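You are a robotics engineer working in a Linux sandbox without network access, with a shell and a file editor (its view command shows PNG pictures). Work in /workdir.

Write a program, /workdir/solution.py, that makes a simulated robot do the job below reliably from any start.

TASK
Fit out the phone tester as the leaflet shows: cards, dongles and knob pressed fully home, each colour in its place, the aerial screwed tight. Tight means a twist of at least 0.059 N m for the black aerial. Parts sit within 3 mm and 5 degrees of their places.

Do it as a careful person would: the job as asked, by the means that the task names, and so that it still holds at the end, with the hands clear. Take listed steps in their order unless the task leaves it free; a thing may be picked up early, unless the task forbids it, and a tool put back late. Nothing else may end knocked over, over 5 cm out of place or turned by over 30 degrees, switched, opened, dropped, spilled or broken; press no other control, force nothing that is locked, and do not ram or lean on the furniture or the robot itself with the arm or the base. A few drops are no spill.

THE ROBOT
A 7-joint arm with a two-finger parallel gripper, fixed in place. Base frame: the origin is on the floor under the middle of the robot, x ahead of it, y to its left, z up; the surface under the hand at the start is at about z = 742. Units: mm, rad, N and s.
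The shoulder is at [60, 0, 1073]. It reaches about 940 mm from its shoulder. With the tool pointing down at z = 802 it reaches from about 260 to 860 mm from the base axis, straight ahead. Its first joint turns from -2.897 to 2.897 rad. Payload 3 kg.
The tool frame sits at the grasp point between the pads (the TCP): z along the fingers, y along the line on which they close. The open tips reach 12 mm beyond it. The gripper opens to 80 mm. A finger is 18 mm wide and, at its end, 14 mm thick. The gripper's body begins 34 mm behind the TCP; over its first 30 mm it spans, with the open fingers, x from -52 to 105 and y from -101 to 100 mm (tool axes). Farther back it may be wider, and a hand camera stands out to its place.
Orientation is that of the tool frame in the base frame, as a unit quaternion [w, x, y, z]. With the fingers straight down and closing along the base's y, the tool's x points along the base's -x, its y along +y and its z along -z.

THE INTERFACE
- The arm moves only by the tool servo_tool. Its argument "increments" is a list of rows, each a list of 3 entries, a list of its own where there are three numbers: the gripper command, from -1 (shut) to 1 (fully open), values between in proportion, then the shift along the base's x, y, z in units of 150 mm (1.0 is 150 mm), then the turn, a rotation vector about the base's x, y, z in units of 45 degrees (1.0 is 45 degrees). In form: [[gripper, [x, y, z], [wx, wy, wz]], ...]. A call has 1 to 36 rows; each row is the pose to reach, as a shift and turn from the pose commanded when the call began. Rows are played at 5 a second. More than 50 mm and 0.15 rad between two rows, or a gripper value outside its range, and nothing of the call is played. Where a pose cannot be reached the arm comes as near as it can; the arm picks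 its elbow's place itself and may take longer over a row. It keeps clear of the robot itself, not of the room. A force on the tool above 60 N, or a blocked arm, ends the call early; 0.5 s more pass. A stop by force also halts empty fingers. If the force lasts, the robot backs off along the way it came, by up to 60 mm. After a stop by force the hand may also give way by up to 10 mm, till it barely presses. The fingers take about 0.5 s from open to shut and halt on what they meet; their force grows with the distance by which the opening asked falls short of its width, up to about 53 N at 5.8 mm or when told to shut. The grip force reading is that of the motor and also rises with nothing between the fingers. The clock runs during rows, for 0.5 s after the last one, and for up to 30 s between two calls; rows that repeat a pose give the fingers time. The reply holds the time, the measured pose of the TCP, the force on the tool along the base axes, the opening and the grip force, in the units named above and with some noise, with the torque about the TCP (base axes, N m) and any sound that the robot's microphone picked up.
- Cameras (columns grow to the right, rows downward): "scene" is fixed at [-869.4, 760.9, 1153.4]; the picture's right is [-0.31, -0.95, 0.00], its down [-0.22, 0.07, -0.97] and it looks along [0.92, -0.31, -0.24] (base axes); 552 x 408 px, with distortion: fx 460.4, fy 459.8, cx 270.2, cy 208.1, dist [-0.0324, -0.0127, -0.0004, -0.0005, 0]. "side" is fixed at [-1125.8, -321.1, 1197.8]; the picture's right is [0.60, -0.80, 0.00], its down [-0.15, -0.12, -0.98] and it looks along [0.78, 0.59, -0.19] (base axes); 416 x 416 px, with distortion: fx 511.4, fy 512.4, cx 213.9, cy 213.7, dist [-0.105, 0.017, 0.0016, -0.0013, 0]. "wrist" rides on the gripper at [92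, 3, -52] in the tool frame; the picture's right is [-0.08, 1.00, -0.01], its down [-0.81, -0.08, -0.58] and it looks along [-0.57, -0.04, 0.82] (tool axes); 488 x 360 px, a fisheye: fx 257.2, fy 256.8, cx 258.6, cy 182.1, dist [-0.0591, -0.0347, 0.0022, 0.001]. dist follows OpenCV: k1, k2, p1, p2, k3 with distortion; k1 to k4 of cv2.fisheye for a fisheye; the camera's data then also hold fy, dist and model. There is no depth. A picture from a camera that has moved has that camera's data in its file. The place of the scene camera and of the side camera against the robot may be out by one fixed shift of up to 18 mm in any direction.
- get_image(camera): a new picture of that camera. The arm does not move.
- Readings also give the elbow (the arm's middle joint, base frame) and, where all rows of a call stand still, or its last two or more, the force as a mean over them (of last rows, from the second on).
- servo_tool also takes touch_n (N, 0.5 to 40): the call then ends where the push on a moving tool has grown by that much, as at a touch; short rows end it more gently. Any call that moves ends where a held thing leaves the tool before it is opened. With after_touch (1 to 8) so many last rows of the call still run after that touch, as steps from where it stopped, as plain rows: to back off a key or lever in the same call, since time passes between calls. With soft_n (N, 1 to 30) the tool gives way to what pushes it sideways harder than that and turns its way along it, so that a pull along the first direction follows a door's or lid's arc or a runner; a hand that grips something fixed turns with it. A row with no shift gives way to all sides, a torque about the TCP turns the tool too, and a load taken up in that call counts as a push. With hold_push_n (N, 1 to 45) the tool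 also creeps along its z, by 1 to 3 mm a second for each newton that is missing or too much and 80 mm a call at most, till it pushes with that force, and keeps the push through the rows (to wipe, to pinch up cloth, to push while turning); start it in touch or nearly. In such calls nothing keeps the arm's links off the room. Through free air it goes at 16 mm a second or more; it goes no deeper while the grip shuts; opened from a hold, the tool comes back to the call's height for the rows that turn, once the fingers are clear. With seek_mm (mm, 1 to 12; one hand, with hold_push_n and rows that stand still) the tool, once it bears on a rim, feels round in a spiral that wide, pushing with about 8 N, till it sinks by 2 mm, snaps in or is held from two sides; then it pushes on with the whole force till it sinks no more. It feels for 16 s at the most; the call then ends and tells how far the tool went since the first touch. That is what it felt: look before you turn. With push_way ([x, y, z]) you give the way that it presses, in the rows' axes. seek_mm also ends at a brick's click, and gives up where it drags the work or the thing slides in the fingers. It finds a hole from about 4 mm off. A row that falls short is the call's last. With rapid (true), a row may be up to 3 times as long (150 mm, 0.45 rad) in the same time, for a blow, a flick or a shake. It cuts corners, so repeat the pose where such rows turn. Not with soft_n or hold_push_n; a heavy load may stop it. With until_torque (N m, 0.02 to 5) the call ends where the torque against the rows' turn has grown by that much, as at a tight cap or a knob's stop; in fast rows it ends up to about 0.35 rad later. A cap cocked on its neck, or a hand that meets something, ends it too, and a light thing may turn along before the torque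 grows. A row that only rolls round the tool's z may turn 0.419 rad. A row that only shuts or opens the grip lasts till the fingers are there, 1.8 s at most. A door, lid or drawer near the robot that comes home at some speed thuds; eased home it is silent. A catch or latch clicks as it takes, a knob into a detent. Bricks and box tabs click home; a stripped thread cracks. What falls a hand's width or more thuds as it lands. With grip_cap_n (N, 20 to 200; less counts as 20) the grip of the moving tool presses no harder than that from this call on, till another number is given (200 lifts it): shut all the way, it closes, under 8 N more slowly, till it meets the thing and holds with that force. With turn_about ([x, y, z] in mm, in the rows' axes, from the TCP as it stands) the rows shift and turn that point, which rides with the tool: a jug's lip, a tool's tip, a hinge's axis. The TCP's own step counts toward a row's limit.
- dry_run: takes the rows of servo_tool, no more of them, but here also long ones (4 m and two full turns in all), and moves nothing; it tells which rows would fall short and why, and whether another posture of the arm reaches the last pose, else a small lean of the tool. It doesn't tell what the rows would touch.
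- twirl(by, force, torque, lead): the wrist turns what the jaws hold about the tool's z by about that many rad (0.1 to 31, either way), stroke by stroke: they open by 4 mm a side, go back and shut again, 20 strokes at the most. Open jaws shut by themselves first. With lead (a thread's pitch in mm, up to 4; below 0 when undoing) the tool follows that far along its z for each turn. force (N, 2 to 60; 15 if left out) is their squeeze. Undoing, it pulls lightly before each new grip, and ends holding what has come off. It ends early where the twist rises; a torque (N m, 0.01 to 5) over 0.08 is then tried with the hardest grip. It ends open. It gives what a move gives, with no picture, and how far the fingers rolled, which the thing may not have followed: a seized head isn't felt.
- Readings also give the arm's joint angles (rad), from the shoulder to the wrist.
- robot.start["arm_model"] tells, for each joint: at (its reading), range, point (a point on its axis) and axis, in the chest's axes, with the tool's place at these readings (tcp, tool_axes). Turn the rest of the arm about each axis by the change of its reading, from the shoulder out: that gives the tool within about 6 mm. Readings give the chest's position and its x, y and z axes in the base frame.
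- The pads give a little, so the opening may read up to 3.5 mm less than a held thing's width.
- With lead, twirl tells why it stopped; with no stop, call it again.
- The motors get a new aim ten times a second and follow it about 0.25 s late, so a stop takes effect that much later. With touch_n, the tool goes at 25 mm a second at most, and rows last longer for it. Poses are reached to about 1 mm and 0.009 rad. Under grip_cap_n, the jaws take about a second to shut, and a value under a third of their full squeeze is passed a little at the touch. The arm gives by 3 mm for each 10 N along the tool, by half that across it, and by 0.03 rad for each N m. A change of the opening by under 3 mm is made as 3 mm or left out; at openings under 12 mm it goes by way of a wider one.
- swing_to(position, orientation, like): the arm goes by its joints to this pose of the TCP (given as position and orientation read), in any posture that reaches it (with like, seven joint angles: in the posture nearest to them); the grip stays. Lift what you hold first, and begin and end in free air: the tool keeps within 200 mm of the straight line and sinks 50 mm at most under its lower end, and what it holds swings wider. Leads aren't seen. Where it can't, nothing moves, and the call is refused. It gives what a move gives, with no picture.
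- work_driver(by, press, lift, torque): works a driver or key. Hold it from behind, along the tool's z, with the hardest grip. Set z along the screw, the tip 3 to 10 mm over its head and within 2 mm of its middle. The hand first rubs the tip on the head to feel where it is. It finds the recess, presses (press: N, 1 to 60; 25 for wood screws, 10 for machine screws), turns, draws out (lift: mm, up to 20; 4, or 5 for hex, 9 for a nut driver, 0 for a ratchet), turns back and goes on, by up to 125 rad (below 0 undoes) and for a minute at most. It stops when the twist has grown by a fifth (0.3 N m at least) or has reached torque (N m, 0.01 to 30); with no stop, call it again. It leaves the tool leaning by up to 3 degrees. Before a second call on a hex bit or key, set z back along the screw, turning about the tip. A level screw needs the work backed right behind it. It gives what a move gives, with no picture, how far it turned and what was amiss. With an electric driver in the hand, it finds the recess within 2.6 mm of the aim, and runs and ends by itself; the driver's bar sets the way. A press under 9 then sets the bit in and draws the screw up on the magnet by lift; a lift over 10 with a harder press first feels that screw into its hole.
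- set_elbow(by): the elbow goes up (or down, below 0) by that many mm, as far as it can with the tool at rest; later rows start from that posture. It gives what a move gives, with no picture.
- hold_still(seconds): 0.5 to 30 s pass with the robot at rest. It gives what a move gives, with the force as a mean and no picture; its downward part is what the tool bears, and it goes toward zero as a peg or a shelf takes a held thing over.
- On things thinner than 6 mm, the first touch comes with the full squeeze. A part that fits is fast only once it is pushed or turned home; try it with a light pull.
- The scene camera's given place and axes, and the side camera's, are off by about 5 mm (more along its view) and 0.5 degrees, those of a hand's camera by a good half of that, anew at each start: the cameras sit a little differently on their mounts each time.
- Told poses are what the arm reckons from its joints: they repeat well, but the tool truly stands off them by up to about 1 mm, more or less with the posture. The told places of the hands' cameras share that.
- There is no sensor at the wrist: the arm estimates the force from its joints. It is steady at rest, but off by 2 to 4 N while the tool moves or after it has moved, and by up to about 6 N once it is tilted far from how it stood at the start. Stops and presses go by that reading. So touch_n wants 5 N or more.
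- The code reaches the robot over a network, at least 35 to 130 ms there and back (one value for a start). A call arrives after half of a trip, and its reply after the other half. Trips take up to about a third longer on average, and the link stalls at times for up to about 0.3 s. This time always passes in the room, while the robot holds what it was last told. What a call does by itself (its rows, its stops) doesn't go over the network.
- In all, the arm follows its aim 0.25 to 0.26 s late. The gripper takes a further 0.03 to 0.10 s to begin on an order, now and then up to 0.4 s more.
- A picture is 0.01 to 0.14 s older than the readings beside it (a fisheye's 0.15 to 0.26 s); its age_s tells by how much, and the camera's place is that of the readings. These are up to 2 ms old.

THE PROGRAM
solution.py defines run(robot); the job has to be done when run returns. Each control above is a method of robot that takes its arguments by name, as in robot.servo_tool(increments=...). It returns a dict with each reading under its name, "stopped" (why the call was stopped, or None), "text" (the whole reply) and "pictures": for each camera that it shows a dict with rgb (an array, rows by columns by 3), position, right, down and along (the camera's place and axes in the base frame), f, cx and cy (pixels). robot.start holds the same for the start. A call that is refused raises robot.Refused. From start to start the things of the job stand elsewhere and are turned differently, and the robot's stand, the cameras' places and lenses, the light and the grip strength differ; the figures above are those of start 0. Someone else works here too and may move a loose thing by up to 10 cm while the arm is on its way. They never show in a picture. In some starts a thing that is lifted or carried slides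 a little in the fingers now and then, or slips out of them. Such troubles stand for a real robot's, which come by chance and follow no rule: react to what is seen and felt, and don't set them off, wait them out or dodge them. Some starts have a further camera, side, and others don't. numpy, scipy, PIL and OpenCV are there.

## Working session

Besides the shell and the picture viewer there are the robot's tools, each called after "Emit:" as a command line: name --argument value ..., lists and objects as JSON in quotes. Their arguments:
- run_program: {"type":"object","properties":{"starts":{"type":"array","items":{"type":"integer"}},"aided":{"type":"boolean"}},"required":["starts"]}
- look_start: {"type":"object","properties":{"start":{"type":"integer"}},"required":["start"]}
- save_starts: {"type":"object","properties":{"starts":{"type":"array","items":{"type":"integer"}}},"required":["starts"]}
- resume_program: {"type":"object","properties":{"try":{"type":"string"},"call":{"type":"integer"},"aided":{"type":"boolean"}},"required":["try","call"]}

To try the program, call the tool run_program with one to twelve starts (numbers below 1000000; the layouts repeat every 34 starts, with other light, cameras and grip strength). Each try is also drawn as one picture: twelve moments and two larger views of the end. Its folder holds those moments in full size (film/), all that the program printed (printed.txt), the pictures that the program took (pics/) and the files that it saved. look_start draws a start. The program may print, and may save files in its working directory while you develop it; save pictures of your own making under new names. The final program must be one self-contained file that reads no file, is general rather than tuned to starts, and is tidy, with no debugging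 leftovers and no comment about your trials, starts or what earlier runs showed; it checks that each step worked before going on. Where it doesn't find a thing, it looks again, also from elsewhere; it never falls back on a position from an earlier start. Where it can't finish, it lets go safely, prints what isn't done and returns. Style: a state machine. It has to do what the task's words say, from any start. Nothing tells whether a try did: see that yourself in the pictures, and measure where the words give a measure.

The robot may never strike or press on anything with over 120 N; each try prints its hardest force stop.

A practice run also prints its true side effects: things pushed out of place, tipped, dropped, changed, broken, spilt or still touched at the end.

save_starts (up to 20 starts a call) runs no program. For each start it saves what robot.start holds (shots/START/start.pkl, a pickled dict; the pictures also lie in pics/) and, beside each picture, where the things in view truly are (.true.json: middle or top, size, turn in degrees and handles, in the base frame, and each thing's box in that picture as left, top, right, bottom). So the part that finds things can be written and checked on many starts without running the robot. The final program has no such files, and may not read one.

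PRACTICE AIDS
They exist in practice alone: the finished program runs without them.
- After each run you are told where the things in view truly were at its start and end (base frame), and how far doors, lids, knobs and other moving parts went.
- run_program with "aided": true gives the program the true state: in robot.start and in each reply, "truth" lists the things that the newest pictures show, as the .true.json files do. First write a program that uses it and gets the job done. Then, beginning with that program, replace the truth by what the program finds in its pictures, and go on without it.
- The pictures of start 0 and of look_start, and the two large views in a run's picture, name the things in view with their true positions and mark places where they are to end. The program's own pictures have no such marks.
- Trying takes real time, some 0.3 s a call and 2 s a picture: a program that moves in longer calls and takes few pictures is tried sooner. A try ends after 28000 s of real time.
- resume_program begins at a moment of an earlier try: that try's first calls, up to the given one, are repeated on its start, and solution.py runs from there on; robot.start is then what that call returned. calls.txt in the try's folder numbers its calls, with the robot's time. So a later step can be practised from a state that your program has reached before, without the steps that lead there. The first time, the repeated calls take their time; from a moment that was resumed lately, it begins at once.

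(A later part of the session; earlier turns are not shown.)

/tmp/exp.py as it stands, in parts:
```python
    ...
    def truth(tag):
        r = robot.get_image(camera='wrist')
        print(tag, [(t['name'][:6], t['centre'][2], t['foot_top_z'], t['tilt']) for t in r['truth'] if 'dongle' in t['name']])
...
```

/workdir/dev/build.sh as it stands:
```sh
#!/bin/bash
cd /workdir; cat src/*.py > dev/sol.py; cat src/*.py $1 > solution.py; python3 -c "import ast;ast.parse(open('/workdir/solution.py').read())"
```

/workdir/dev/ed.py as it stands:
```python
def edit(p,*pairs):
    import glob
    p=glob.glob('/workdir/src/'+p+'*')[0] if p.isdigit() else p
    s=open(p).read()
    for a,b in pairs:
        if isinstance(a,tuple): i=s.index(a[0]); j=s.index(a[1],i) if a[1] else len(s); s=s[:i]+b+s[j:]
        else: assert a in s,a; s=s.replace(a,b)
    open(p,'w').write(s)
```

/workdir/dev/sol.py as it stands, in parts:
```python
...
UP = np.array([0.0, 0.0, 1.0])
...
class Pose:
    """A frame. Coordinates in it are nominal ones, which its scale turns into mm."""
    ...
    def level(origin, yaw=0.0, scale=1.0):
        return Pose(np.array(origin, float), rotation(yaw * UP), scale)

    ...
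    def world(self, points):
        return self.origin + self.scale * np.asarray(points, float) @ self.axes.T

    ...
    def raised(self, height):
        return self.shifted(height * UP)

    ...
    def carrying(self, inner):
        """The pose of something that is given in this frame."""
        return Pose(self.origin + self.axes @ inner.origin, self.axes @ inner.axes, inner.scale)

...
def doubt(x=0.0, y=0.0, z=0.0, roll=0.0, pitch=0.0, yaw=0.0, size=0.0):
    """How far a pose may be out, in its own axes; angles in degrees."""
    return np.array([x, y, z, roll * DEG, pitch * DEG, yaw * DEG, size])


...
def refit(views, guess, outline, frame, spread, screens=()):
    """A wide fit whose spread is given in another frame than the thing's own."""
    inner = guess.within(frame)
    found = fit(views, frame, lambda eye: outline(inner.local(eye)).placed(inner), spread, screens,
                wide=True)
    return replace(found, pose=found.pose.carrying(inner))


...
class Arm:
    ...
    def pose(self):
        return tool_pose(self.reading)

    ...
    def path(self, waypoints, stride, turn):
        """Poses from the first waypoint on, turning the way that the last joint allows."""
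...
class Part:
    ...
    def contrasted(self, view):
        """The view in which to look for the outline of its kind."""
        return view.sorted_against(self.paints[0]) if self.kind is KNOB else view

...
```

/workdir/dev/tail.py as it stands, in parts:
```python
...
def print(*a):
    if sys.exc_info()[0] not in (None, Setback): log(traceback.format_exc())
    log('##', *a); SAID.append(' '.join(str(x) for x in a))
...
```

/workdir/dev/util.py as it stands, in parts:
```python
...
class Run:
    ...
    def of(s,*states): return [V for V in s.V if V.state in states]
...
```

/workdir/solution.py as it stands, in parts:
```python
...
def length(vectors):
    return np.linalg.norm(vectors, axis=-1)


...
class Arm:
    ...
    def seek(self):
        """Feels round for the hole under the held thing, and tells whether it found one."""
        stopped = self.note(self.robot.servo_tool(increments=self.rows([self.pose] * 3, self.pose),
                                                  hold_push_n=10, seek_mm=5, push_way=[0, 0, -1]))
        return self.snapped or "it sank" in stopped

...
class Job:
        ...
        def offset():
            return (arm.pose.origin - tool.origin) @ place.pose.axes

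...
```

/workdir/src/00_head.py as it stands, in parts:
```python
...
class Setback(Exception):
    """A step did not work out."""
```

```bash
cd /workdir/dev && cat > t97.py <<'E'
from util import *
import multiprocessing as mp
def work(d):
    out=[]
    try: R=Run(d)
    except Exception as e: return out
    for V in R.of('CARRY'):
        t=V.truth.get(V.part)
        if t is None or V.paints is None: continue
        k=V.kind; guess=V.tool.carrying(V.held)
        true=np.array(t['centre'])-guess.world(k.top/2*UP)
        part=Part(k,V.part,V.paints,None,V.pose); view=part.contrasted(V)
        res=[]
        for drop,z in ((0,4),(6,6),(12,4)):
            f=refit([view],guess.raised(-drop),k.outline,Pose.level(V.tool.origin),doubt(x=.6,y=.6,z=z))
            res+=[(f.pose.origin-guess.origin)[2],f.support]
        out.append((R.name,V.n,V.part,true,t.get('tilt'),np.array(res)))
    return out
ds=[d for d in sorted(glob.glob('/workdir/runs/0[2345]*')) if os.path.exists(d+'/rec.pkl') and int(os.path.basename(d)[:3])>=24]
with mp.Pool(os.cpu_count()) as p: rows=sum(p.map(work,ds),[])
pickle.dump(rows,open('t97.pkl','wb'))
print(len(rows))
for r in rows:
    e=r[5]
    if abs(r[3][2])>3.5 or any(abs(e[i])>4 and e[i+1]>.6 for i in (0,2,4)): print(*r)
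E
nproc; OMP_NUM_THREADS=1 timeout 550 python3 t97.py 2>&1 | tail -70
```

```text
2
033_start97 230 knob [-1.19  0.3   0.53] 1 [ -0.89   0.73  -0.99   0.67 -15.57   1.  ]
033_start98 207 knob [ 0.05  0.48 -0.15] 1 [  1.81   0.53 -16.3    0.74 -16.33   0.72]
034_start73 61 black card [  0.56  -1.6  -12.75] 3 [ -2.36   0.49 -12.95   0.62 -13.84   0.87]
034_start73 199 purple dongle [ 0.43 -0.58  1.63] 0 [-0.86  0.77 -0.66  0.81 -8.48  0.61]
034_start73 223 knob [ 0.13 -0.85  1.15] 0 [ -1.86   0.6  -17.23   0.89 -17.16   0.94]
034_start74 64 black card [0.02 0.55 2.28] 0 [  0.7    0.87   0.69   0.87 -11.77   0.7 ]
034_start74 239 knob [ 0.08 -0.52  2.  ] 1 [ -0.77   0.6  -15.82   0.94 -15.84   0.94]
034_start75 163 orange dongle [-4.8   0.08  3.51] 11 [  4.25   0.88   4.19   0.9  -15.18   0.38]
034_start75 250 purple dongle [-1.31  0.05  0.82] 1 [ 0.55  0.68  0.54  0.65 -8.36  0.61]
034_start80 182 orange dongle [ 0.51  0.43 -0.09] 0 [ -0.33   0.74  -0.26   0.71 -21.14   0.62]
034_start83 113 yellow dongle [-0.42  0.38  0.63] 0 [ 0.52  0.81  0.31  0.86 -5.39  0.7 ]
034_start83 209 knob [-0.69 -0.19  0.05] 1 [ -1.01   0.53 -15.19   1.   -15.2    1.  ]
034_start84 143 purple dongle [-0.44 -0.64  0.3 ] 0 [-0.86  0.81 -0.87  0.81 -9.83  0.66]
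034_start84 172 white dongle [0.27 0.95 0.32] 0 [ 1.81  0.95  1.77  0.95 -6.61  0.79]
034_start85 284 knob [-0.86  0.09  0.21] 0 [ -0.74   0.67 -15.     1.   -15.03   1.  ]
034_start92 66 black card [-0.56 -0.12  0.3 ] 2 [  0.13   0.54   0.14   0.54 -22.93   0.67]
034_start92 178 purple dongle [-0.03 -0.45  1.35] 1 [  1.12   0.67   1.09   0.69 -11.56   0.68]
034_start92 258 knob [-2.06  0.26  0.22] 0 [ -0.18   0.47 -15.58   1.   -15.53   1.  ]
034_start96 262 knob [-2.91  0.88 -0.19] 0 [ -1.49   0.67 -15.46   1.   -15.42   1.  ]
034_start97 250 knob [-0.41  0.62 -0.38] 0 [ -0.99   0.8   -1.11   0.8  -15.97   0.94]
035_start36 332 yellow dongle [0.85 0.24 2.23] 0 [-0.15  0.86 -0.17  0.95 -4.7   0.81]
035_start36 414 purple dongle [1.13 0.16 0.74] 0 [  1.28   0.88   1.25   0.85 -14.95   0.65]
035_start38 356 purple dongle [ 1.46 -0.49  0.59] 1 [ -0.94   0.91 -16.77   0.68 -16.88   0.68]
035_start38 412 knob [ 0.93 -0.7   0.11] 0 [ -0.95   0.6  -15.54   0.94 -15.65   0.94]
035_start39 417 orange dongle [ 0.73 -0.6  -0.83] 2 [ -0.34   0.53  -1.34   0.53 -23.85   0.76]
035_start39 628 knob [-0.47 -0.42  0.39] 0 [ -0.86   0.47 -16.52   0.94 -16.48   0.94]
035_start40 466 white dongle [-0.66 -0.1   2.09] 1 [ 1.34  0.69  1.29  0.72 -6.17  0.65]
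035_start40 521 knob [-1.91  0.58  1.  ] 0 [  2.04   0.47   1.96   0.4  -15.82   0.69]
035_start40 582 aerial [0.53 0.47 0.32] 1 [ 8.74  0.73 -3.48  0.93 -5.29  0.8 ]
035_start43 194 black card [0.59 0.29 0.14] 0 [  1.34   0.68 -38.34   0.66 -30.29   0.42]
035_start43 359 knob [-1.18  0.08 -0.25] 0 [  1.55   1.   -15.16   1.   -15.14   1.  ]
035_start44 104 black card [0.55 0.69 1.48] 0 [ -1.16   0.76  -1.27   0.76 -13.64   0.66]
035_start44 384 knob [ 1.1 -0.7  2.3] 8 [ -2.42   0.8   -8.35   0.8  -11.63   0.8 ]
035_start47 294 yellow dongle [-0.14  0.11  0.91] 0 [-0.29  0.96 -0.32  0.96 -6.93  0.64]
035_start51 309 purple dongle [0.37 0.3  0.  ] 0 [-0.48  0.84 -0.47  0.84 -9.22  0.61]
041_start209 287 knob [-0.42  0.27  0.43] 1 [ -0.03   0.53 -15.48   1.   -15.56   1.  ]
041_start216 65 black card [-1.31  1.39 -1.71] 0 [ -0.29   0.85  -0.89   0.83 -12.19   0.73]
041_start216 238 purple dongle [-1.6   1.56 -0.22] 0 [  0.37   0.64   0.36   0.64 -12.06   0.63]
041_start216 268 knob [-0.08  0.88 -0.56] 1 [ -0.03   0.93  -0.18   0.93 -14.44   0.67]
041_start217 129 yellow dongle [0.3  0.06 0.36] 0 [-0.13  0.93 -0.15  0.86 -6.67  0.65]
041_start217 242 knob [-0.75  0.23 -0.37] 1 [ -0.99   0.47 -15.88   0.56 -15.92   0.67]
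041_start220 188 purple dongle [-0.13  0.2   2.13] 0 [  0.32   0.73   0.3    0.73 -12.42   0.61]
041_start220 270 knob [ 0.2  -0.75  0.84] 0 [ -1.8    0.53  -1.9    0.6  -16.65   0.71]
041_start222 199 white dongle [ 0.22 -0.11  1.59] 0 [ 0.57  0.89  0.49  0.93 -7.01  0.7 ]
041_start222 293 knob [-0.63 -0.62  0.86] 0 [ -0.71   0.67 -16.12   0.94 -16.26   0.94]
041_start228 260 knob [-1.83  0.81 -1.02] 1 [ -1.58   0.5  -16.91   0.95 -16.87   0.95]
041_start229 230 white dongle [-0.38 -0.87 -0.37] 1 [ 0.12  0.86  0.05  0.79 -7.92  0.62]
041_start229 258 purple dongle [-0.44 -1.28  0.38] 0 [ -0.53   0.93  -0.53   0.93 -13.6    0.66]
041_start229 290 knob [ 0.5  -0.57  0.05] 0 [ -2.2    0.47 -17.15   0.84 -17.18   0.84]
041_start230 159 yellow dongle [  0.38   1.42 -12.03] 1 [-10.25   0.91 -10.43   0.89 -10.43   0.89]
041_start230 271 knob [-0.62 -0.47  1.08] 0 [  0.64   0.47 -15.2    1.   -15.23   1.  ]
044_start235 191 purple dongle [-0.05 -0.53  0.16] 0 [ 0.17  0.61  0.14  0.61 -6.93  0.62]
044_start235 246 white dongle [ 0.82 -0.83  0.73] 0 [ 0.25  0.79  0.26  0.82 -6.56  0.62]
044_start235 312 knob [ 0.58  0.45 -0.32] 1 [ -0.93   0.67 -16.49   0.88 -16.41   0.94]
051_start1026 216 orange dongle [-0.53  0.24  1.54] 0 [ 0.63  0.79  0.63  0.79 -8.17  0.65]
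051_start1026 243 white dongle [-0.51  0.52  0.97] 0 [ 2.54  0.88  2.66  0.85 -5.38  0.66]
051_start1026 273 purple dongle [-0.35 -0.19  0.77] 1 [  0.78   0.86 -20.87   0.73 -20.69   0.73]
051_start1026 313 knob [-2.   -0.86  0.72] 0 [ -0.31   0.6  -15.26   1.   -15.21   1.  ]
051_start1128 226 white dongle [ 0.    0.14 -0.18] 0 [ 0.27  0.75  0.36  0.75 -6.45  0.62]
051_start1128 291 knob [-0.69 -0.46  0.11] 0 [ -0.96   0.33 -15.97   0.94 -15.96   0.94]
051_start1310 148 yellow dongle [  0.19   0.87 -15.15] 2 [ -5.42   0.53 -15.1    0.55 -15.46   0.58]
051_start1310 153 yellow dongle [ -1.02   0.04 -14.87] 1 [ -4.85   0.44 -14.45   0.62 -15.14   0.65]
051_start1310 158 yellow dongle [ -0.79  -0.59 -14.61] 3 [ -4.86   0.38 -15.22   0.69 -15.19   0.69]
051_start1310 287 knob [-0.33  0.15  1.22] 1 [ -0.49   0.6  -15.96   0.94 -15.99   0.94]
051_start1332 265 purple dongle [-0.46  0.16  1.55] 1 [  0.7    0.76 -20.36   0.69 -20.42   0.69]
051_start1332 305 knob [-0.46 -0.58  1.46] 1 [ -0.75   0.67 -15.79   0.94 -15.78   0.94]
051_start238 115 green card [-2.    0.53 -5.72] 0 [-5.64  0.83 -5.67  0.83 -5.83  0.82]
051_start238 150 yellow dongle [-1.78  1.06  0.38] 0 [-0.42  0.75 -0.42  0.79 -7.98  0.72]
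051_start34 289 purple dongle [-0.67  0.63  0.21] 0 [ -0.34   0.82  -0.37   0.89 -11.38   0.74]
051_start34 334 knob [-1.46  0.47  0.11] 1 [ -0.64   0.69 -15.64   0.45 -16.21   0.65]
```

```bash
cd /workdir/dev && python3 - <<'E'
from ed import edit
edit('70',
("""            if not arm.seek() and length(offset()) > entered:
                raise Setback("it did not go in")
""","""            sank = arm.seek() and length(offset()[:2]) < 6.5
            if not (sank or arm.snapped) and length(offset()) > entered:
                raise Setback("it did not go in")
"""),
("""        beside = abs(across) > 3 if push_fit else np.hypot(along, across) > 4.5 and height < 1
""","""        flat = push_fit and not part.kind.is_round
        beside = abs(across) > 3 if flat else np.hypot(along, across) > 4.5 and height < 1
"""))
E
cd /workdir && dev/build.sh && awk 'length>108' solution.py | wc -l; cp solution.py dev/solution_054.py; cat src/00_head.py; cat src/60_plan.py
```

```text
0
"""Fits out the phone tester as its leaflet shows: cards, dongles, knob, aerial.

Everything is found with the wrist camera, by fitting the outlines of simple solids to the
pictures. A state machine (class Job, at the end) takes the parts one by one, and checks each
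step by sight, force, depth or sound. Units: mm, rad, N and s.
"""
import copy
import itertools
from collections import Counter
from dataclasses import dataclass, field, replace
from enum import Enum, auto
from functools import lru_cache
from typing import Callable

import cv2
import numpy as np
from scipy.ndimage import gaussian_filter
from scipy.optimize import linear_sum_assignment
from scipy.spatial import ConvexHull
from scipy.spatial.transform import Rotation

UP = np.array([0.0, 0.0, 1.0])
QUARTER = np.pi / 2
DEG = np.pi / 180


class Setback(Exception):
    """A step did not work out."""


# ---------------------------------------------------------------------------------------------
# Choosing grasps, places and routes that keep clear of everything
# ---------------------------------------------------------------------------------------------

HOVER = 35.0
STEPS = (CARD, DONGLE, KNOB, AERIAL)
STANDING = 12 * DEG
LEANS = sorted(itertools.product(np.arange(-45, 31, 15) * DEG, np.arange(-14, 15, 14) * DEG), key=length)
DRAG_COSTS = {CARD: -70, DONGLE: 15, KNOB: 200, AERIAL: 200}    # round parts roll from under a finger
SPARE_SPOTS = [(x, y, 0) for y in (-120, -165) for x in (-45, 105, -110, 30)]


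@dataclass(frozen=True, eq=False)
class Place:
    pose: Pose       # of a part that sits there
    turns: int       # in so many equal turns it may sit there
    depth: float     # by so much it sinks in
    steady: bool = True


class Status(Enum):
    WAITING = auto()
    HELD = auto()
    LOST = auto()
    FITTED = auto()


@dataclass(eq=False)
class Part:
    kind: Kind
    name: str
    paints: list
    home: Place
    pose: Pose       # where it was last known to be
    status: Status = Status.WAITING
    misgrips: list = field(default_factory=list)   # its poses in the tool at failed picks and at strokes
    strokes: list = field(default_factory=list)    # (its pose, the stroke) for those that it has had

    def contrasted(self, view):
        """The view in which to look for the outline of its kind."""
        return view.sorted_against(self.paints[0]) if self.kind is KNOB else view

    def sits_in(self, place):
        offset = self.pose.origin - place.pose.origin
        return length(offset[:2]) < 3 and offset[2] < place.depth + 1 and self.pose.tilt < 10 * DEG


class Scene:
    """What is known of the things on the bench."""

    def __init__(self):
        self.tester, self.fixtures, self.parts = None, [], []
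        self.seats = {kind: [] for kind in STEPS}

    def bodies(self, without=None, done=()):
        """All but one part; parts of the steps that are taken as done are in their homes."""
        return self.fixtures + [
            Body(part.home.pose if part.kind in done else part.pose, part.kind.solids)
            for part in self.parts
            if part is not without and part.status in (Status.WAITING, Status.FITTED)]

    def is_loose(self, part):
        return not any(part.sits_in(place) for place in (part.home, *self.seats[part.kind]))

    def free_seats(self, part):
        others = [other for other in self.parts if other is not part and other.status is Status.WAITING]
        return [seat for seat in self.seats[part.kind] if not any(other.sits_in(seat) for other in others)]

    def standing_places(self, kind):
        spots = [Place(self.tester.child(spot), kind.turns, 0) for spot in SPARE_SPOTS]
        return spots if kind.is_round else self.seats[kind]

    def lying_places(self, kind, pose):
        """Places at the spare spots where the part leans as it does at this pose."""
        middle, lowest = pose.world(kind.middle), Body(pose, kind.solids).surface()[:, 2].min()
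        for spot, yaw in itertools.product(SPARE_SPOTS, np.arange(0, 360, 30) * DEG):
            shift = self.tester.world(spot) - (*middle[:2], lowest)
            yield Place(pose.turned(yaw * UP, middle).shifted(shift), 1, 0, steady=False)


@dataclass(frozen=True, eq=False)
class Grasp:
    kind: Kind
    held: Pose       # the part within the tool's frame
    width: float
    opening: float
    bite: float      # by so much the fingertips reach under the grasp point


@dataclass(frozen=True, eq=False)
class Stroke:
    """A move of the shut fingertips that pushes a fallen part along, or drags it by its top."""
    start: Pose
    way: np.ndarray
    distance: int
    drags: bool

    @property
    def shift(self):
        return self.distance * self.way


def way_out(tool):
    """The most upward direction in which open jaws can leave what is between them."""
    return unit(UP - tool.axes[2, 1] * tool.axes[:, 1])


def backed_off(tool, distance=HOVER):
    return tool.shifted(distance * way_out(tool))


def fingertips_at(point, axes, opening):
    """The pose of the tool over a point, with the fingertips as low as that point."""
    tool = Pose(point, axes)
    return tool.raised(point[2] - Body(tool, fingers(opening)).corners()[:, 2].min())


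def lean_of(tool):
    return np.pi - tool.tilt


def apart(one, other):
    """How much two poses differ, with 2 degrees counting as a millimetre."""
    between = one.within(other)
    return length(between.origin) + length(rotation_vector(between.axes)) / (2 * DEG)


def free_run(is_free, most):
    """The longest distance, in steps of 10 mm, up to which all is free."""
    return max(itertools.takewhile(is_free, range(0, most + 1, 10)), default=0)


def ranked(scored):
    return sorted((entry for entry in scored if entry[0] < np.inf), key=lambda entry: entry[0])


def least(scored):
    return min(scored, key=lambda entry: entry[0], default=(np.inf, None))


class Space:
    """The free room for the arm while it deals with one part."""
    PLENTY = 25.0

    def __init__(self, arm, scene, part=None, done=()):
        self.arm, self.scene, self.part = arm, scene, part
        self.bench = scene.tester.origin[2] if scene.tester else ROUGH_BENCH_HEIGHT
        self.points = np.hstack([np.empty((3, 0))]
                                + [body.surface().T for body in scene.bodies(part, done)]).copy()
        self.camera = (Box(*(arm.camera.world((0, 0, -8))[:, None] + (0, 0))),)

    def gap_to(self, body, margin=0.0):
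        corners, reach = body.corners(), self.PLENTY + margin
        low, high = corners.min(axis=0), corners.max(axis=0)
        near = ((self.points > low[:, None] - reach) & (self.points < high[:, None] + reach)).all(axis=0)
        return min(body.distance(self.points.T[near]).min(initial=reach), low[2] - self.bench) - margin

    def gap(self, tool, opening, grasp=None, slack=0.0):
        """The room round the arm, and round what it holds; negative if it cannot be there."""
        bodies = [(Body(tool, fingers(round(opening))), 0), (Body(tool, self.camera), CAMERA_RADIUS),
                  (Body(tool, HAND), 1.5)]
        if grasp:
            bodies.append((Body(tool.carrying(grasp.held), grasp.kind.solids), 0))
        gap = self.PLENTY
        for body, margin in bodies:
            gap = min(gap, self.gap_to(body, margin))
            if gap < 0:
                return gap
        posture = self.arm.posture(tool)
        return min(gap, self.gap_to(Body(posture.forearm, FOREARM))) if posture.slack > slack else -1.0

    def awkwardness(self, tool, opening):
        """Small for a roomy pose with the wrist in mid range, infinite for an impossible one."""
        if self.gap(tool, opening) < 0.2 or self.arm.posture(tool.raised(80)).slack < -0.5:
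            return np.inf
        tightness = 4 / max(self.gap(backed_off(tool, 2), opening), 0.2)
        posture = self.arm.posture(tool)
        return tightness + (posture.roll / self.arm.most_roll) ** 6 + 0.5 * max(1 - posture.slack, 0)

    def route(self, goal, grasp=None):
        """Waypoints to the goal, over whatever stands between, or None."""
        arm, start = self.arm, self.arm.pose

        def free_ways(upright):
            for level in min(start.origin[2], goal.origin[2]) + np.arange(0, 250, 12):
                first, last = (pose.raised(max(level - pose.origin[2], 0)) for pose in (start, goal))
                over = [first, arm.upright_between(first, last), last] if upright else [first, last]
                if all(self.gap(pose, arm.opening, grasp, -1) > 10
                       for pose in over + arm.path(over, 15, 0.12)):
                    yield [*over, goal]

        ways = (way for upright in (False, True) for way in itertools.islice(free_ways(upright), 0, 5, 4))
        return next(filter(arm.can_follow, ways), None)

    def grasp_at(self, tool, pose, width, clearance):
        """(awkwardness, grasp) with the tool here or, on a fallen part, as deep as it can go."""
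        opening, bite = round(width) + clearance, np.abs(way_out(tool) @ tool.axes) @ (9, 0, FINGERTIP)
        back = int(bite - 1) if pose.tilt > STANDING else 0
        while back > 0 and self.gap(backed_off(tool, back - 1), opening) > 0.3:
            back -= 1
        tool, bite = backed_off(tool, back), bite - back
        failures = sum(apart(pose.holder(held), tool) < 6 for held in self.part.misgrips)
        cost = self.awkwardness(tool, opening) + max(3 - bite, 0) + 2 * failures ** 2
        if cost < np.inf:       # nothing else may come between the jaws as they shut
            room = self.gap_to(Body(backed_off(tool, 2), fingers(max(round(width) - 4, 0))))
            cost += 2 / room if room > 0.2 else np.inf
        return cost, Grasp(self.part.kind, pose.within(tool), width, opening, bite)

    def grasps(self, pose):
        """(awkwardness, grasp) for the ways to take the part squarely at this pose."""
        kind, size, stands = self.part.kind, pose.scale, pose.tilt <= STANDING
        sides = 4 if not kind.is_round else 60 if stands else 2
        styles = (itertools.product([kind.grip], (0, 4.5), (12, 7)) if stands
                  else itertools.product(kind.fallen_grips, [0], [12]))
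        pitches, found = np.arange(-90, 91, 5 if stands and kind.is_round else 2.5) * DEG, {}
        for style, side, pitch in itertools.product(styles, range(sides), pitches):
            height, short, clearance = style
            heading = 2 * np.pi * side / sides + kind.is_round * bearing(pose.axes[2])
            by_edges = sides == 4 and side % 2
            tool = pose.carrying(Pose(size * height * UP, hand_axes(heading, pitch)))
            if lean_of(tool) < 55 * DEG and abs(tool.axes[2, 1]) < 0.7:
                tool = tool.child(-(kind.inset + short) * UP)
                cost, grasp = self.grasp_at(tool, pose, size * kind.widths[by_edges], clearance)
                cost += 2 * np.hypot(pitch, lean_of(tool)) + 2 * by_edges + 0.8 * short + 25 / clearance
                found.setdefault((style, pitch, side * (sides <= 4)), []).append((cost, grasp))
        return ranked(least(alike) for alike in found.values())

    def pinches(self):
        """Like grasps, but from any side and anywhere along the part, which may turn in the jaws."""
        kind, pose, found = self.part.kind, self.part.pose, []
        points = Body(pose, kind.solids).surface(2)
        for lean, share, heading in itertools.product(LEANS, np.arange(0.2, 1, 0.15), range(0, 360, 15)):
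            tool = Pose(pose.world(share * kind.top * UP),
                        hand_axes(bearing(pose.axes[:, 2]) + heading * DEG, *lean))
            beside, across, _ = tool.local(points).T
            between = np.abs(beside) < 10
            low, high = across[between].min(), across[between].max()
            skew = np.arcsin(0.99 * abs(tool.axes[:, 1] @ pose.axes[:, 2]))
            turn = skew if np.ptp(across) > high - low + 3 else 0.0
            if high - low < WIDE_OPEN - 18 and turn < 48 * DEG:
                cost, grasp = self.grasp_at(tool.child((0, (low + high) / 2, 0)), pose, high - low, 8)
                on_pads = across[between & (pose.holder(grasp.held).local(points)[:, 2] < FINGERTIP - 3)]
                if len(on_pads) and np.ptp(on_pads) > 0.85 * grasp.width:
                    found.append((cost + 4 * turn + 2 * lean_of(tool) + 3 * abs(share - 0.6), grasp))
        return ranked(found)

    def placing(self, grasp, place):
        """The awkwardness and the part's pose for the best way to set a held part in a place."""
        poses = [place.pose.child(yaw=2 * np.pi * turn / place.turns) for turn in range(place.turns)]
        return least((self.awkwardness(pose.holder(grasp.held), grasp.opening), pose) for pose in poses)

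    def best_grasp(self, grasps, place):
        """The best of these grasps for bringing the part to a place, or None."""
        best = np.inf, None
        if self.gap_to(Body(place.pose.raised(place.depth + 4), self.part.kind.solids)) > 3:
            for cost, grasp in grasps:
                if cost < best[0]:
                    best = least([best, (cost + self.placing(grasp, place)[0], grasp)])
        return best[1]

    def leg(self, grasps, places, leads_on):
        """The grasp and the first of these places to bring the part to, if it leads on."""
        for place in places:
            grasp = self.best_grasp(grasps, place)
            if grasp and leads_on(place):
                return grasp, place
        return None

    def way_home(self, pose):
        """The first leg from a pose: home, or to a place where the part can be taken anew."""
        home = self.part.home
        return self.leg(self.grasps(pose), [home, *self.scene.standing_places(self.part.kind)],
                        lambda place: place is home or self.best_grasp(self.grasps(place.pose), home))

    def later(self):
        """The space once all other parts up to this part's step are fitted."""
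        return Space(self.arm, self.scene, self.part, STEPS[:STEPS.index(self.part.kind) + 1])

    def way_aside(self):
        """A leg that stands the part on a spare spot, from which there will be a way home."""
        later = self.later()
        return self.leg(self.grasps(self.part.pose), self.scene.standing_places(self.part.kind),
                        lambda place: later.way_home(place.pose))

    def way_into_the_open(self):
        """For a part that cannot be taken squarely: a leg by a pinch, or else a stroke."""
        return self.way_by_pinch() or self.scene.is_loose(self.part) and self.sweep()

    def way_by_pinch(self):
        """A leg that lays the part on a spare spot, from which there will be a way home."""
        kind, later = self.part.kind, self.later()
        pinches, places = self.pinches(), list(self.scene.lying_places(kind, self.part.pose))

        @lru_cache(None)
        def leads_on(place, yaw=0.0):
            lying = kind.settled(place.pose, self.bench)
            return later.way_home(lying.turned(yaw * UP, lying.world(kind.middle)))

        def surely_leads_on(place):
            return all(leads_on(place, yaw * DEG) for yaw in (-12, 12))

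        return self.leg(pinches[:4], places, surely_leads_on) or self.leg(pinches[:30], places, leads_on)

    def can_shift(self, shift):
        return self.gap_to(Body(self.part.pose.shifted(shift + 2 * UP), self.part.kind.solids)) > -1.5

    def roomy_shifts(self):
        """Shifts of the fallen part after which there would be room for several pinches across it."""
        pose, ticks = self.part.pose, range(-210, 211, 14)
        corners, heading = Body(pose, self.part.kind.solids).corners(), bearing(pose.axes[:, 2])
        under = np.append(corners.mean(axis=0)[:2], corners[:, 2].min() + 2)
        opening = round(np.ptp(corners @ towards(heading + QUARTER))) + 20
        tools = [fingertips_at(under, hand_axes(heading + turn, *lean), opening)
                 for lean in LEANS for turn in (0, np.pi)]
        shifts = filter(self.can_shift, np.array(list(itertools.product(ticks, ticks, [0]))))
        roomy = [shift for shift in shifts
                 if sum(self.gap(tool.shifted(shift), opening) > 1 for tool in tools) > 3]
        return np.reshape(roomy, (-1, 3))

    def strokes(self, heading, drags):
        """The longest strokes this way, for various poses of the hand."""
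        pose, way = self.part.pose, towards(heading)
        points, middle = Body(pose, self.part.kind.solids).surface(3), pose.world(self.part.kind.middle)
        most = free_run(lambda run: self.can_shift(run * way), 160)
        turns = sorted(np.arange(0, 360, 15) * DEG, key=lambda turn: -np.cos(4 * turn))
        line = Pose.level((*middle[:2], points[:, 2].min()), heading)
        approach, starts = ((-UP, [(0, 0, 80), (10, 0, 80)]) if drags
                            else (way, [(-80, aside, rise) for rise in (1.2, 6.5) for aside in (0, 7, -7)]))
        for lean, turn, start in itertools.product(LEANS * (most > 10), turns, starts):
            tool = fingertips_at(line.world(start), hand_axes(heading + turn, *lean), 0)
            ahead = Body(tool, fingers(0)).entry(points, -approach).min()
            tool = tool.shifted(min(ahead - 4 * (not drags), 80) * approach)
            if ahead < 80 and all(apart(pose.holder(held), tool) > 6 for held in self.part.misgrips):
                distance = free_run(lambda run: self.gap(tool.shifted(run * way), 0) > 0.5, most)
                if distance > 10:
                    yield Stroke(tool, way, distance, drags)

    def sweep(self):
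        """The stroke that brings the fallen part nearest to where there is room, or None."""
        roomy = self.roomy_shifts()
        strokes = [replace(stroke, distance=distance)
                   for turn, drags in itertools.product(np.arange(0, 360, 15) * DEG, (False, True))
                   for stroke in itertools.islice(self.strokes(self.scene.tester.yaw + turn, drags), 12)
                   for distance in range(20, stroke.distance + 1, 10)]
        futile = Counter(stroke.drags for pose, stroke in self.part.strokes
                         if apart(pose, self.part.pose) < 12)
        return least((np.sort(length(roomy - stroke.shift))[:5].sum() / 5 + 0.1 * stroke.distance
                      + stroke.drags * DRAG_COSTS[self.part.kind] + 100 * futile[stroke.drags], stroke)
                     for stroke in strokes)[1]

    def over(self, point, opening):
        """The roomiest pose of the tool at a point. It leans only if it has to."""
        outward = towards(bearing(point - self.arm.shoulder))
        for lean in np.arange(0, 9, 0.5) * DEG:
            tools = [Pose(point, rotation(lean * np.cross(outward, UP)) @ hand_axes(heading))
                     for heading in self.scene.tester.yaw + np.arange(0, 360, 15) * DEG]
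            cost, tool = least((self.awkwardness(tool, opening), tool) for tool in tools)
            if cost < np.inf:
                return tool
        raise Setback("there is no room for the hand over it")
```

```bash
cd /workdir/dev && python3 - <<'E'
from ed import edit
edit('70',
("""        flat = push_fit and not part.kind.is_round
        beside = abs(across) > 3 if flat else np.hypot(along, across) > 4.5 and height < 1
""","""        aside = abs(across) if push_fit and not part.kind.is_round else np.hypot(along, across)
        beside = aside > 3 if push_fit else aside > 4.5 and height < 1
"""))
E
cd /workdir && dev/build.sh && awk 'length>108' solution.py | wc -l; cp solution.py dev/solution_054.py; grep -n "def insert" -A32 solution.py; python3 -m pyflakes solution.py 2>&1 | head
```

```text
0
2068:    def insert(self):
2069-        """Feels the part into its place. In its home, a push fit is pressed through its snap."""
2070-        arm, part, place = self.arm, self.part, self.place
2071-        tool, push_fit = self.aim.holder(self.hold.held), place is part.home and part.kind is not AERIAL
2072-
2073-        def offset():
2074-            return (arm.pose.origin - tool.origin) @ place.pose.axes
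2075-
2076-        self.close_in(tool.raised(place.depth + 8))
2077-        unloaded, arm.snapped = arm.force, False
2078-        arm.move(tool.raised(-4), stride=1.5, touch_n=6)
2079-        entered, light_push = part.kind.entered, 14 if push_fit else 3
2080-        if place.depth and not (arm.snapped or arm.press(unloaded, light_push, tool.origin[2] + entered)):
2081-            sank = arm.seek() and length(offset()[:2]) < 6.5
2082-            if not (sank or arm.snapped) and length(offset()) > entered:
2083-                raise Setback("it did not go in")
2084-        if push_fit:
2085-            slid = length(self.hold.held.origin - self.grasp.held.origin)
2086-            arm.press(unloaded, 44, tool.origin[2] - 4 - slid)
2087-        along, across, height = offset()
2088-        aside = abs(across) if push_fit and not part.kind.is_round else np.hypot(along, across)
2089-        beside = aside > 3 if push_fit else aside > 4.5 and height < 1
2090-        if beside and not arm.snapped:
2091-            raise Setback("it went down beside its place")
2092-        self.let_go(Status.FITTED if arm.snapped else Status.LOST if push_fit else Status.WAITING)
2093-        return State.CHOOSE
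2094-
2095-    def press(self):
2096-        """Presses a part that stands in its home with the shut fingertips."""
2097-        arm, part = self.arm, self.part
2098-        tool = self.space(part).over(part.home.pose.world(part.kind.top * UP) + FINGERTIP * UP, 0)
2099-        self.set_jaws(0)
2100-        self.travel(tool.raised(part.home.depth + 12))
python3.13: No module named pyflakes
```

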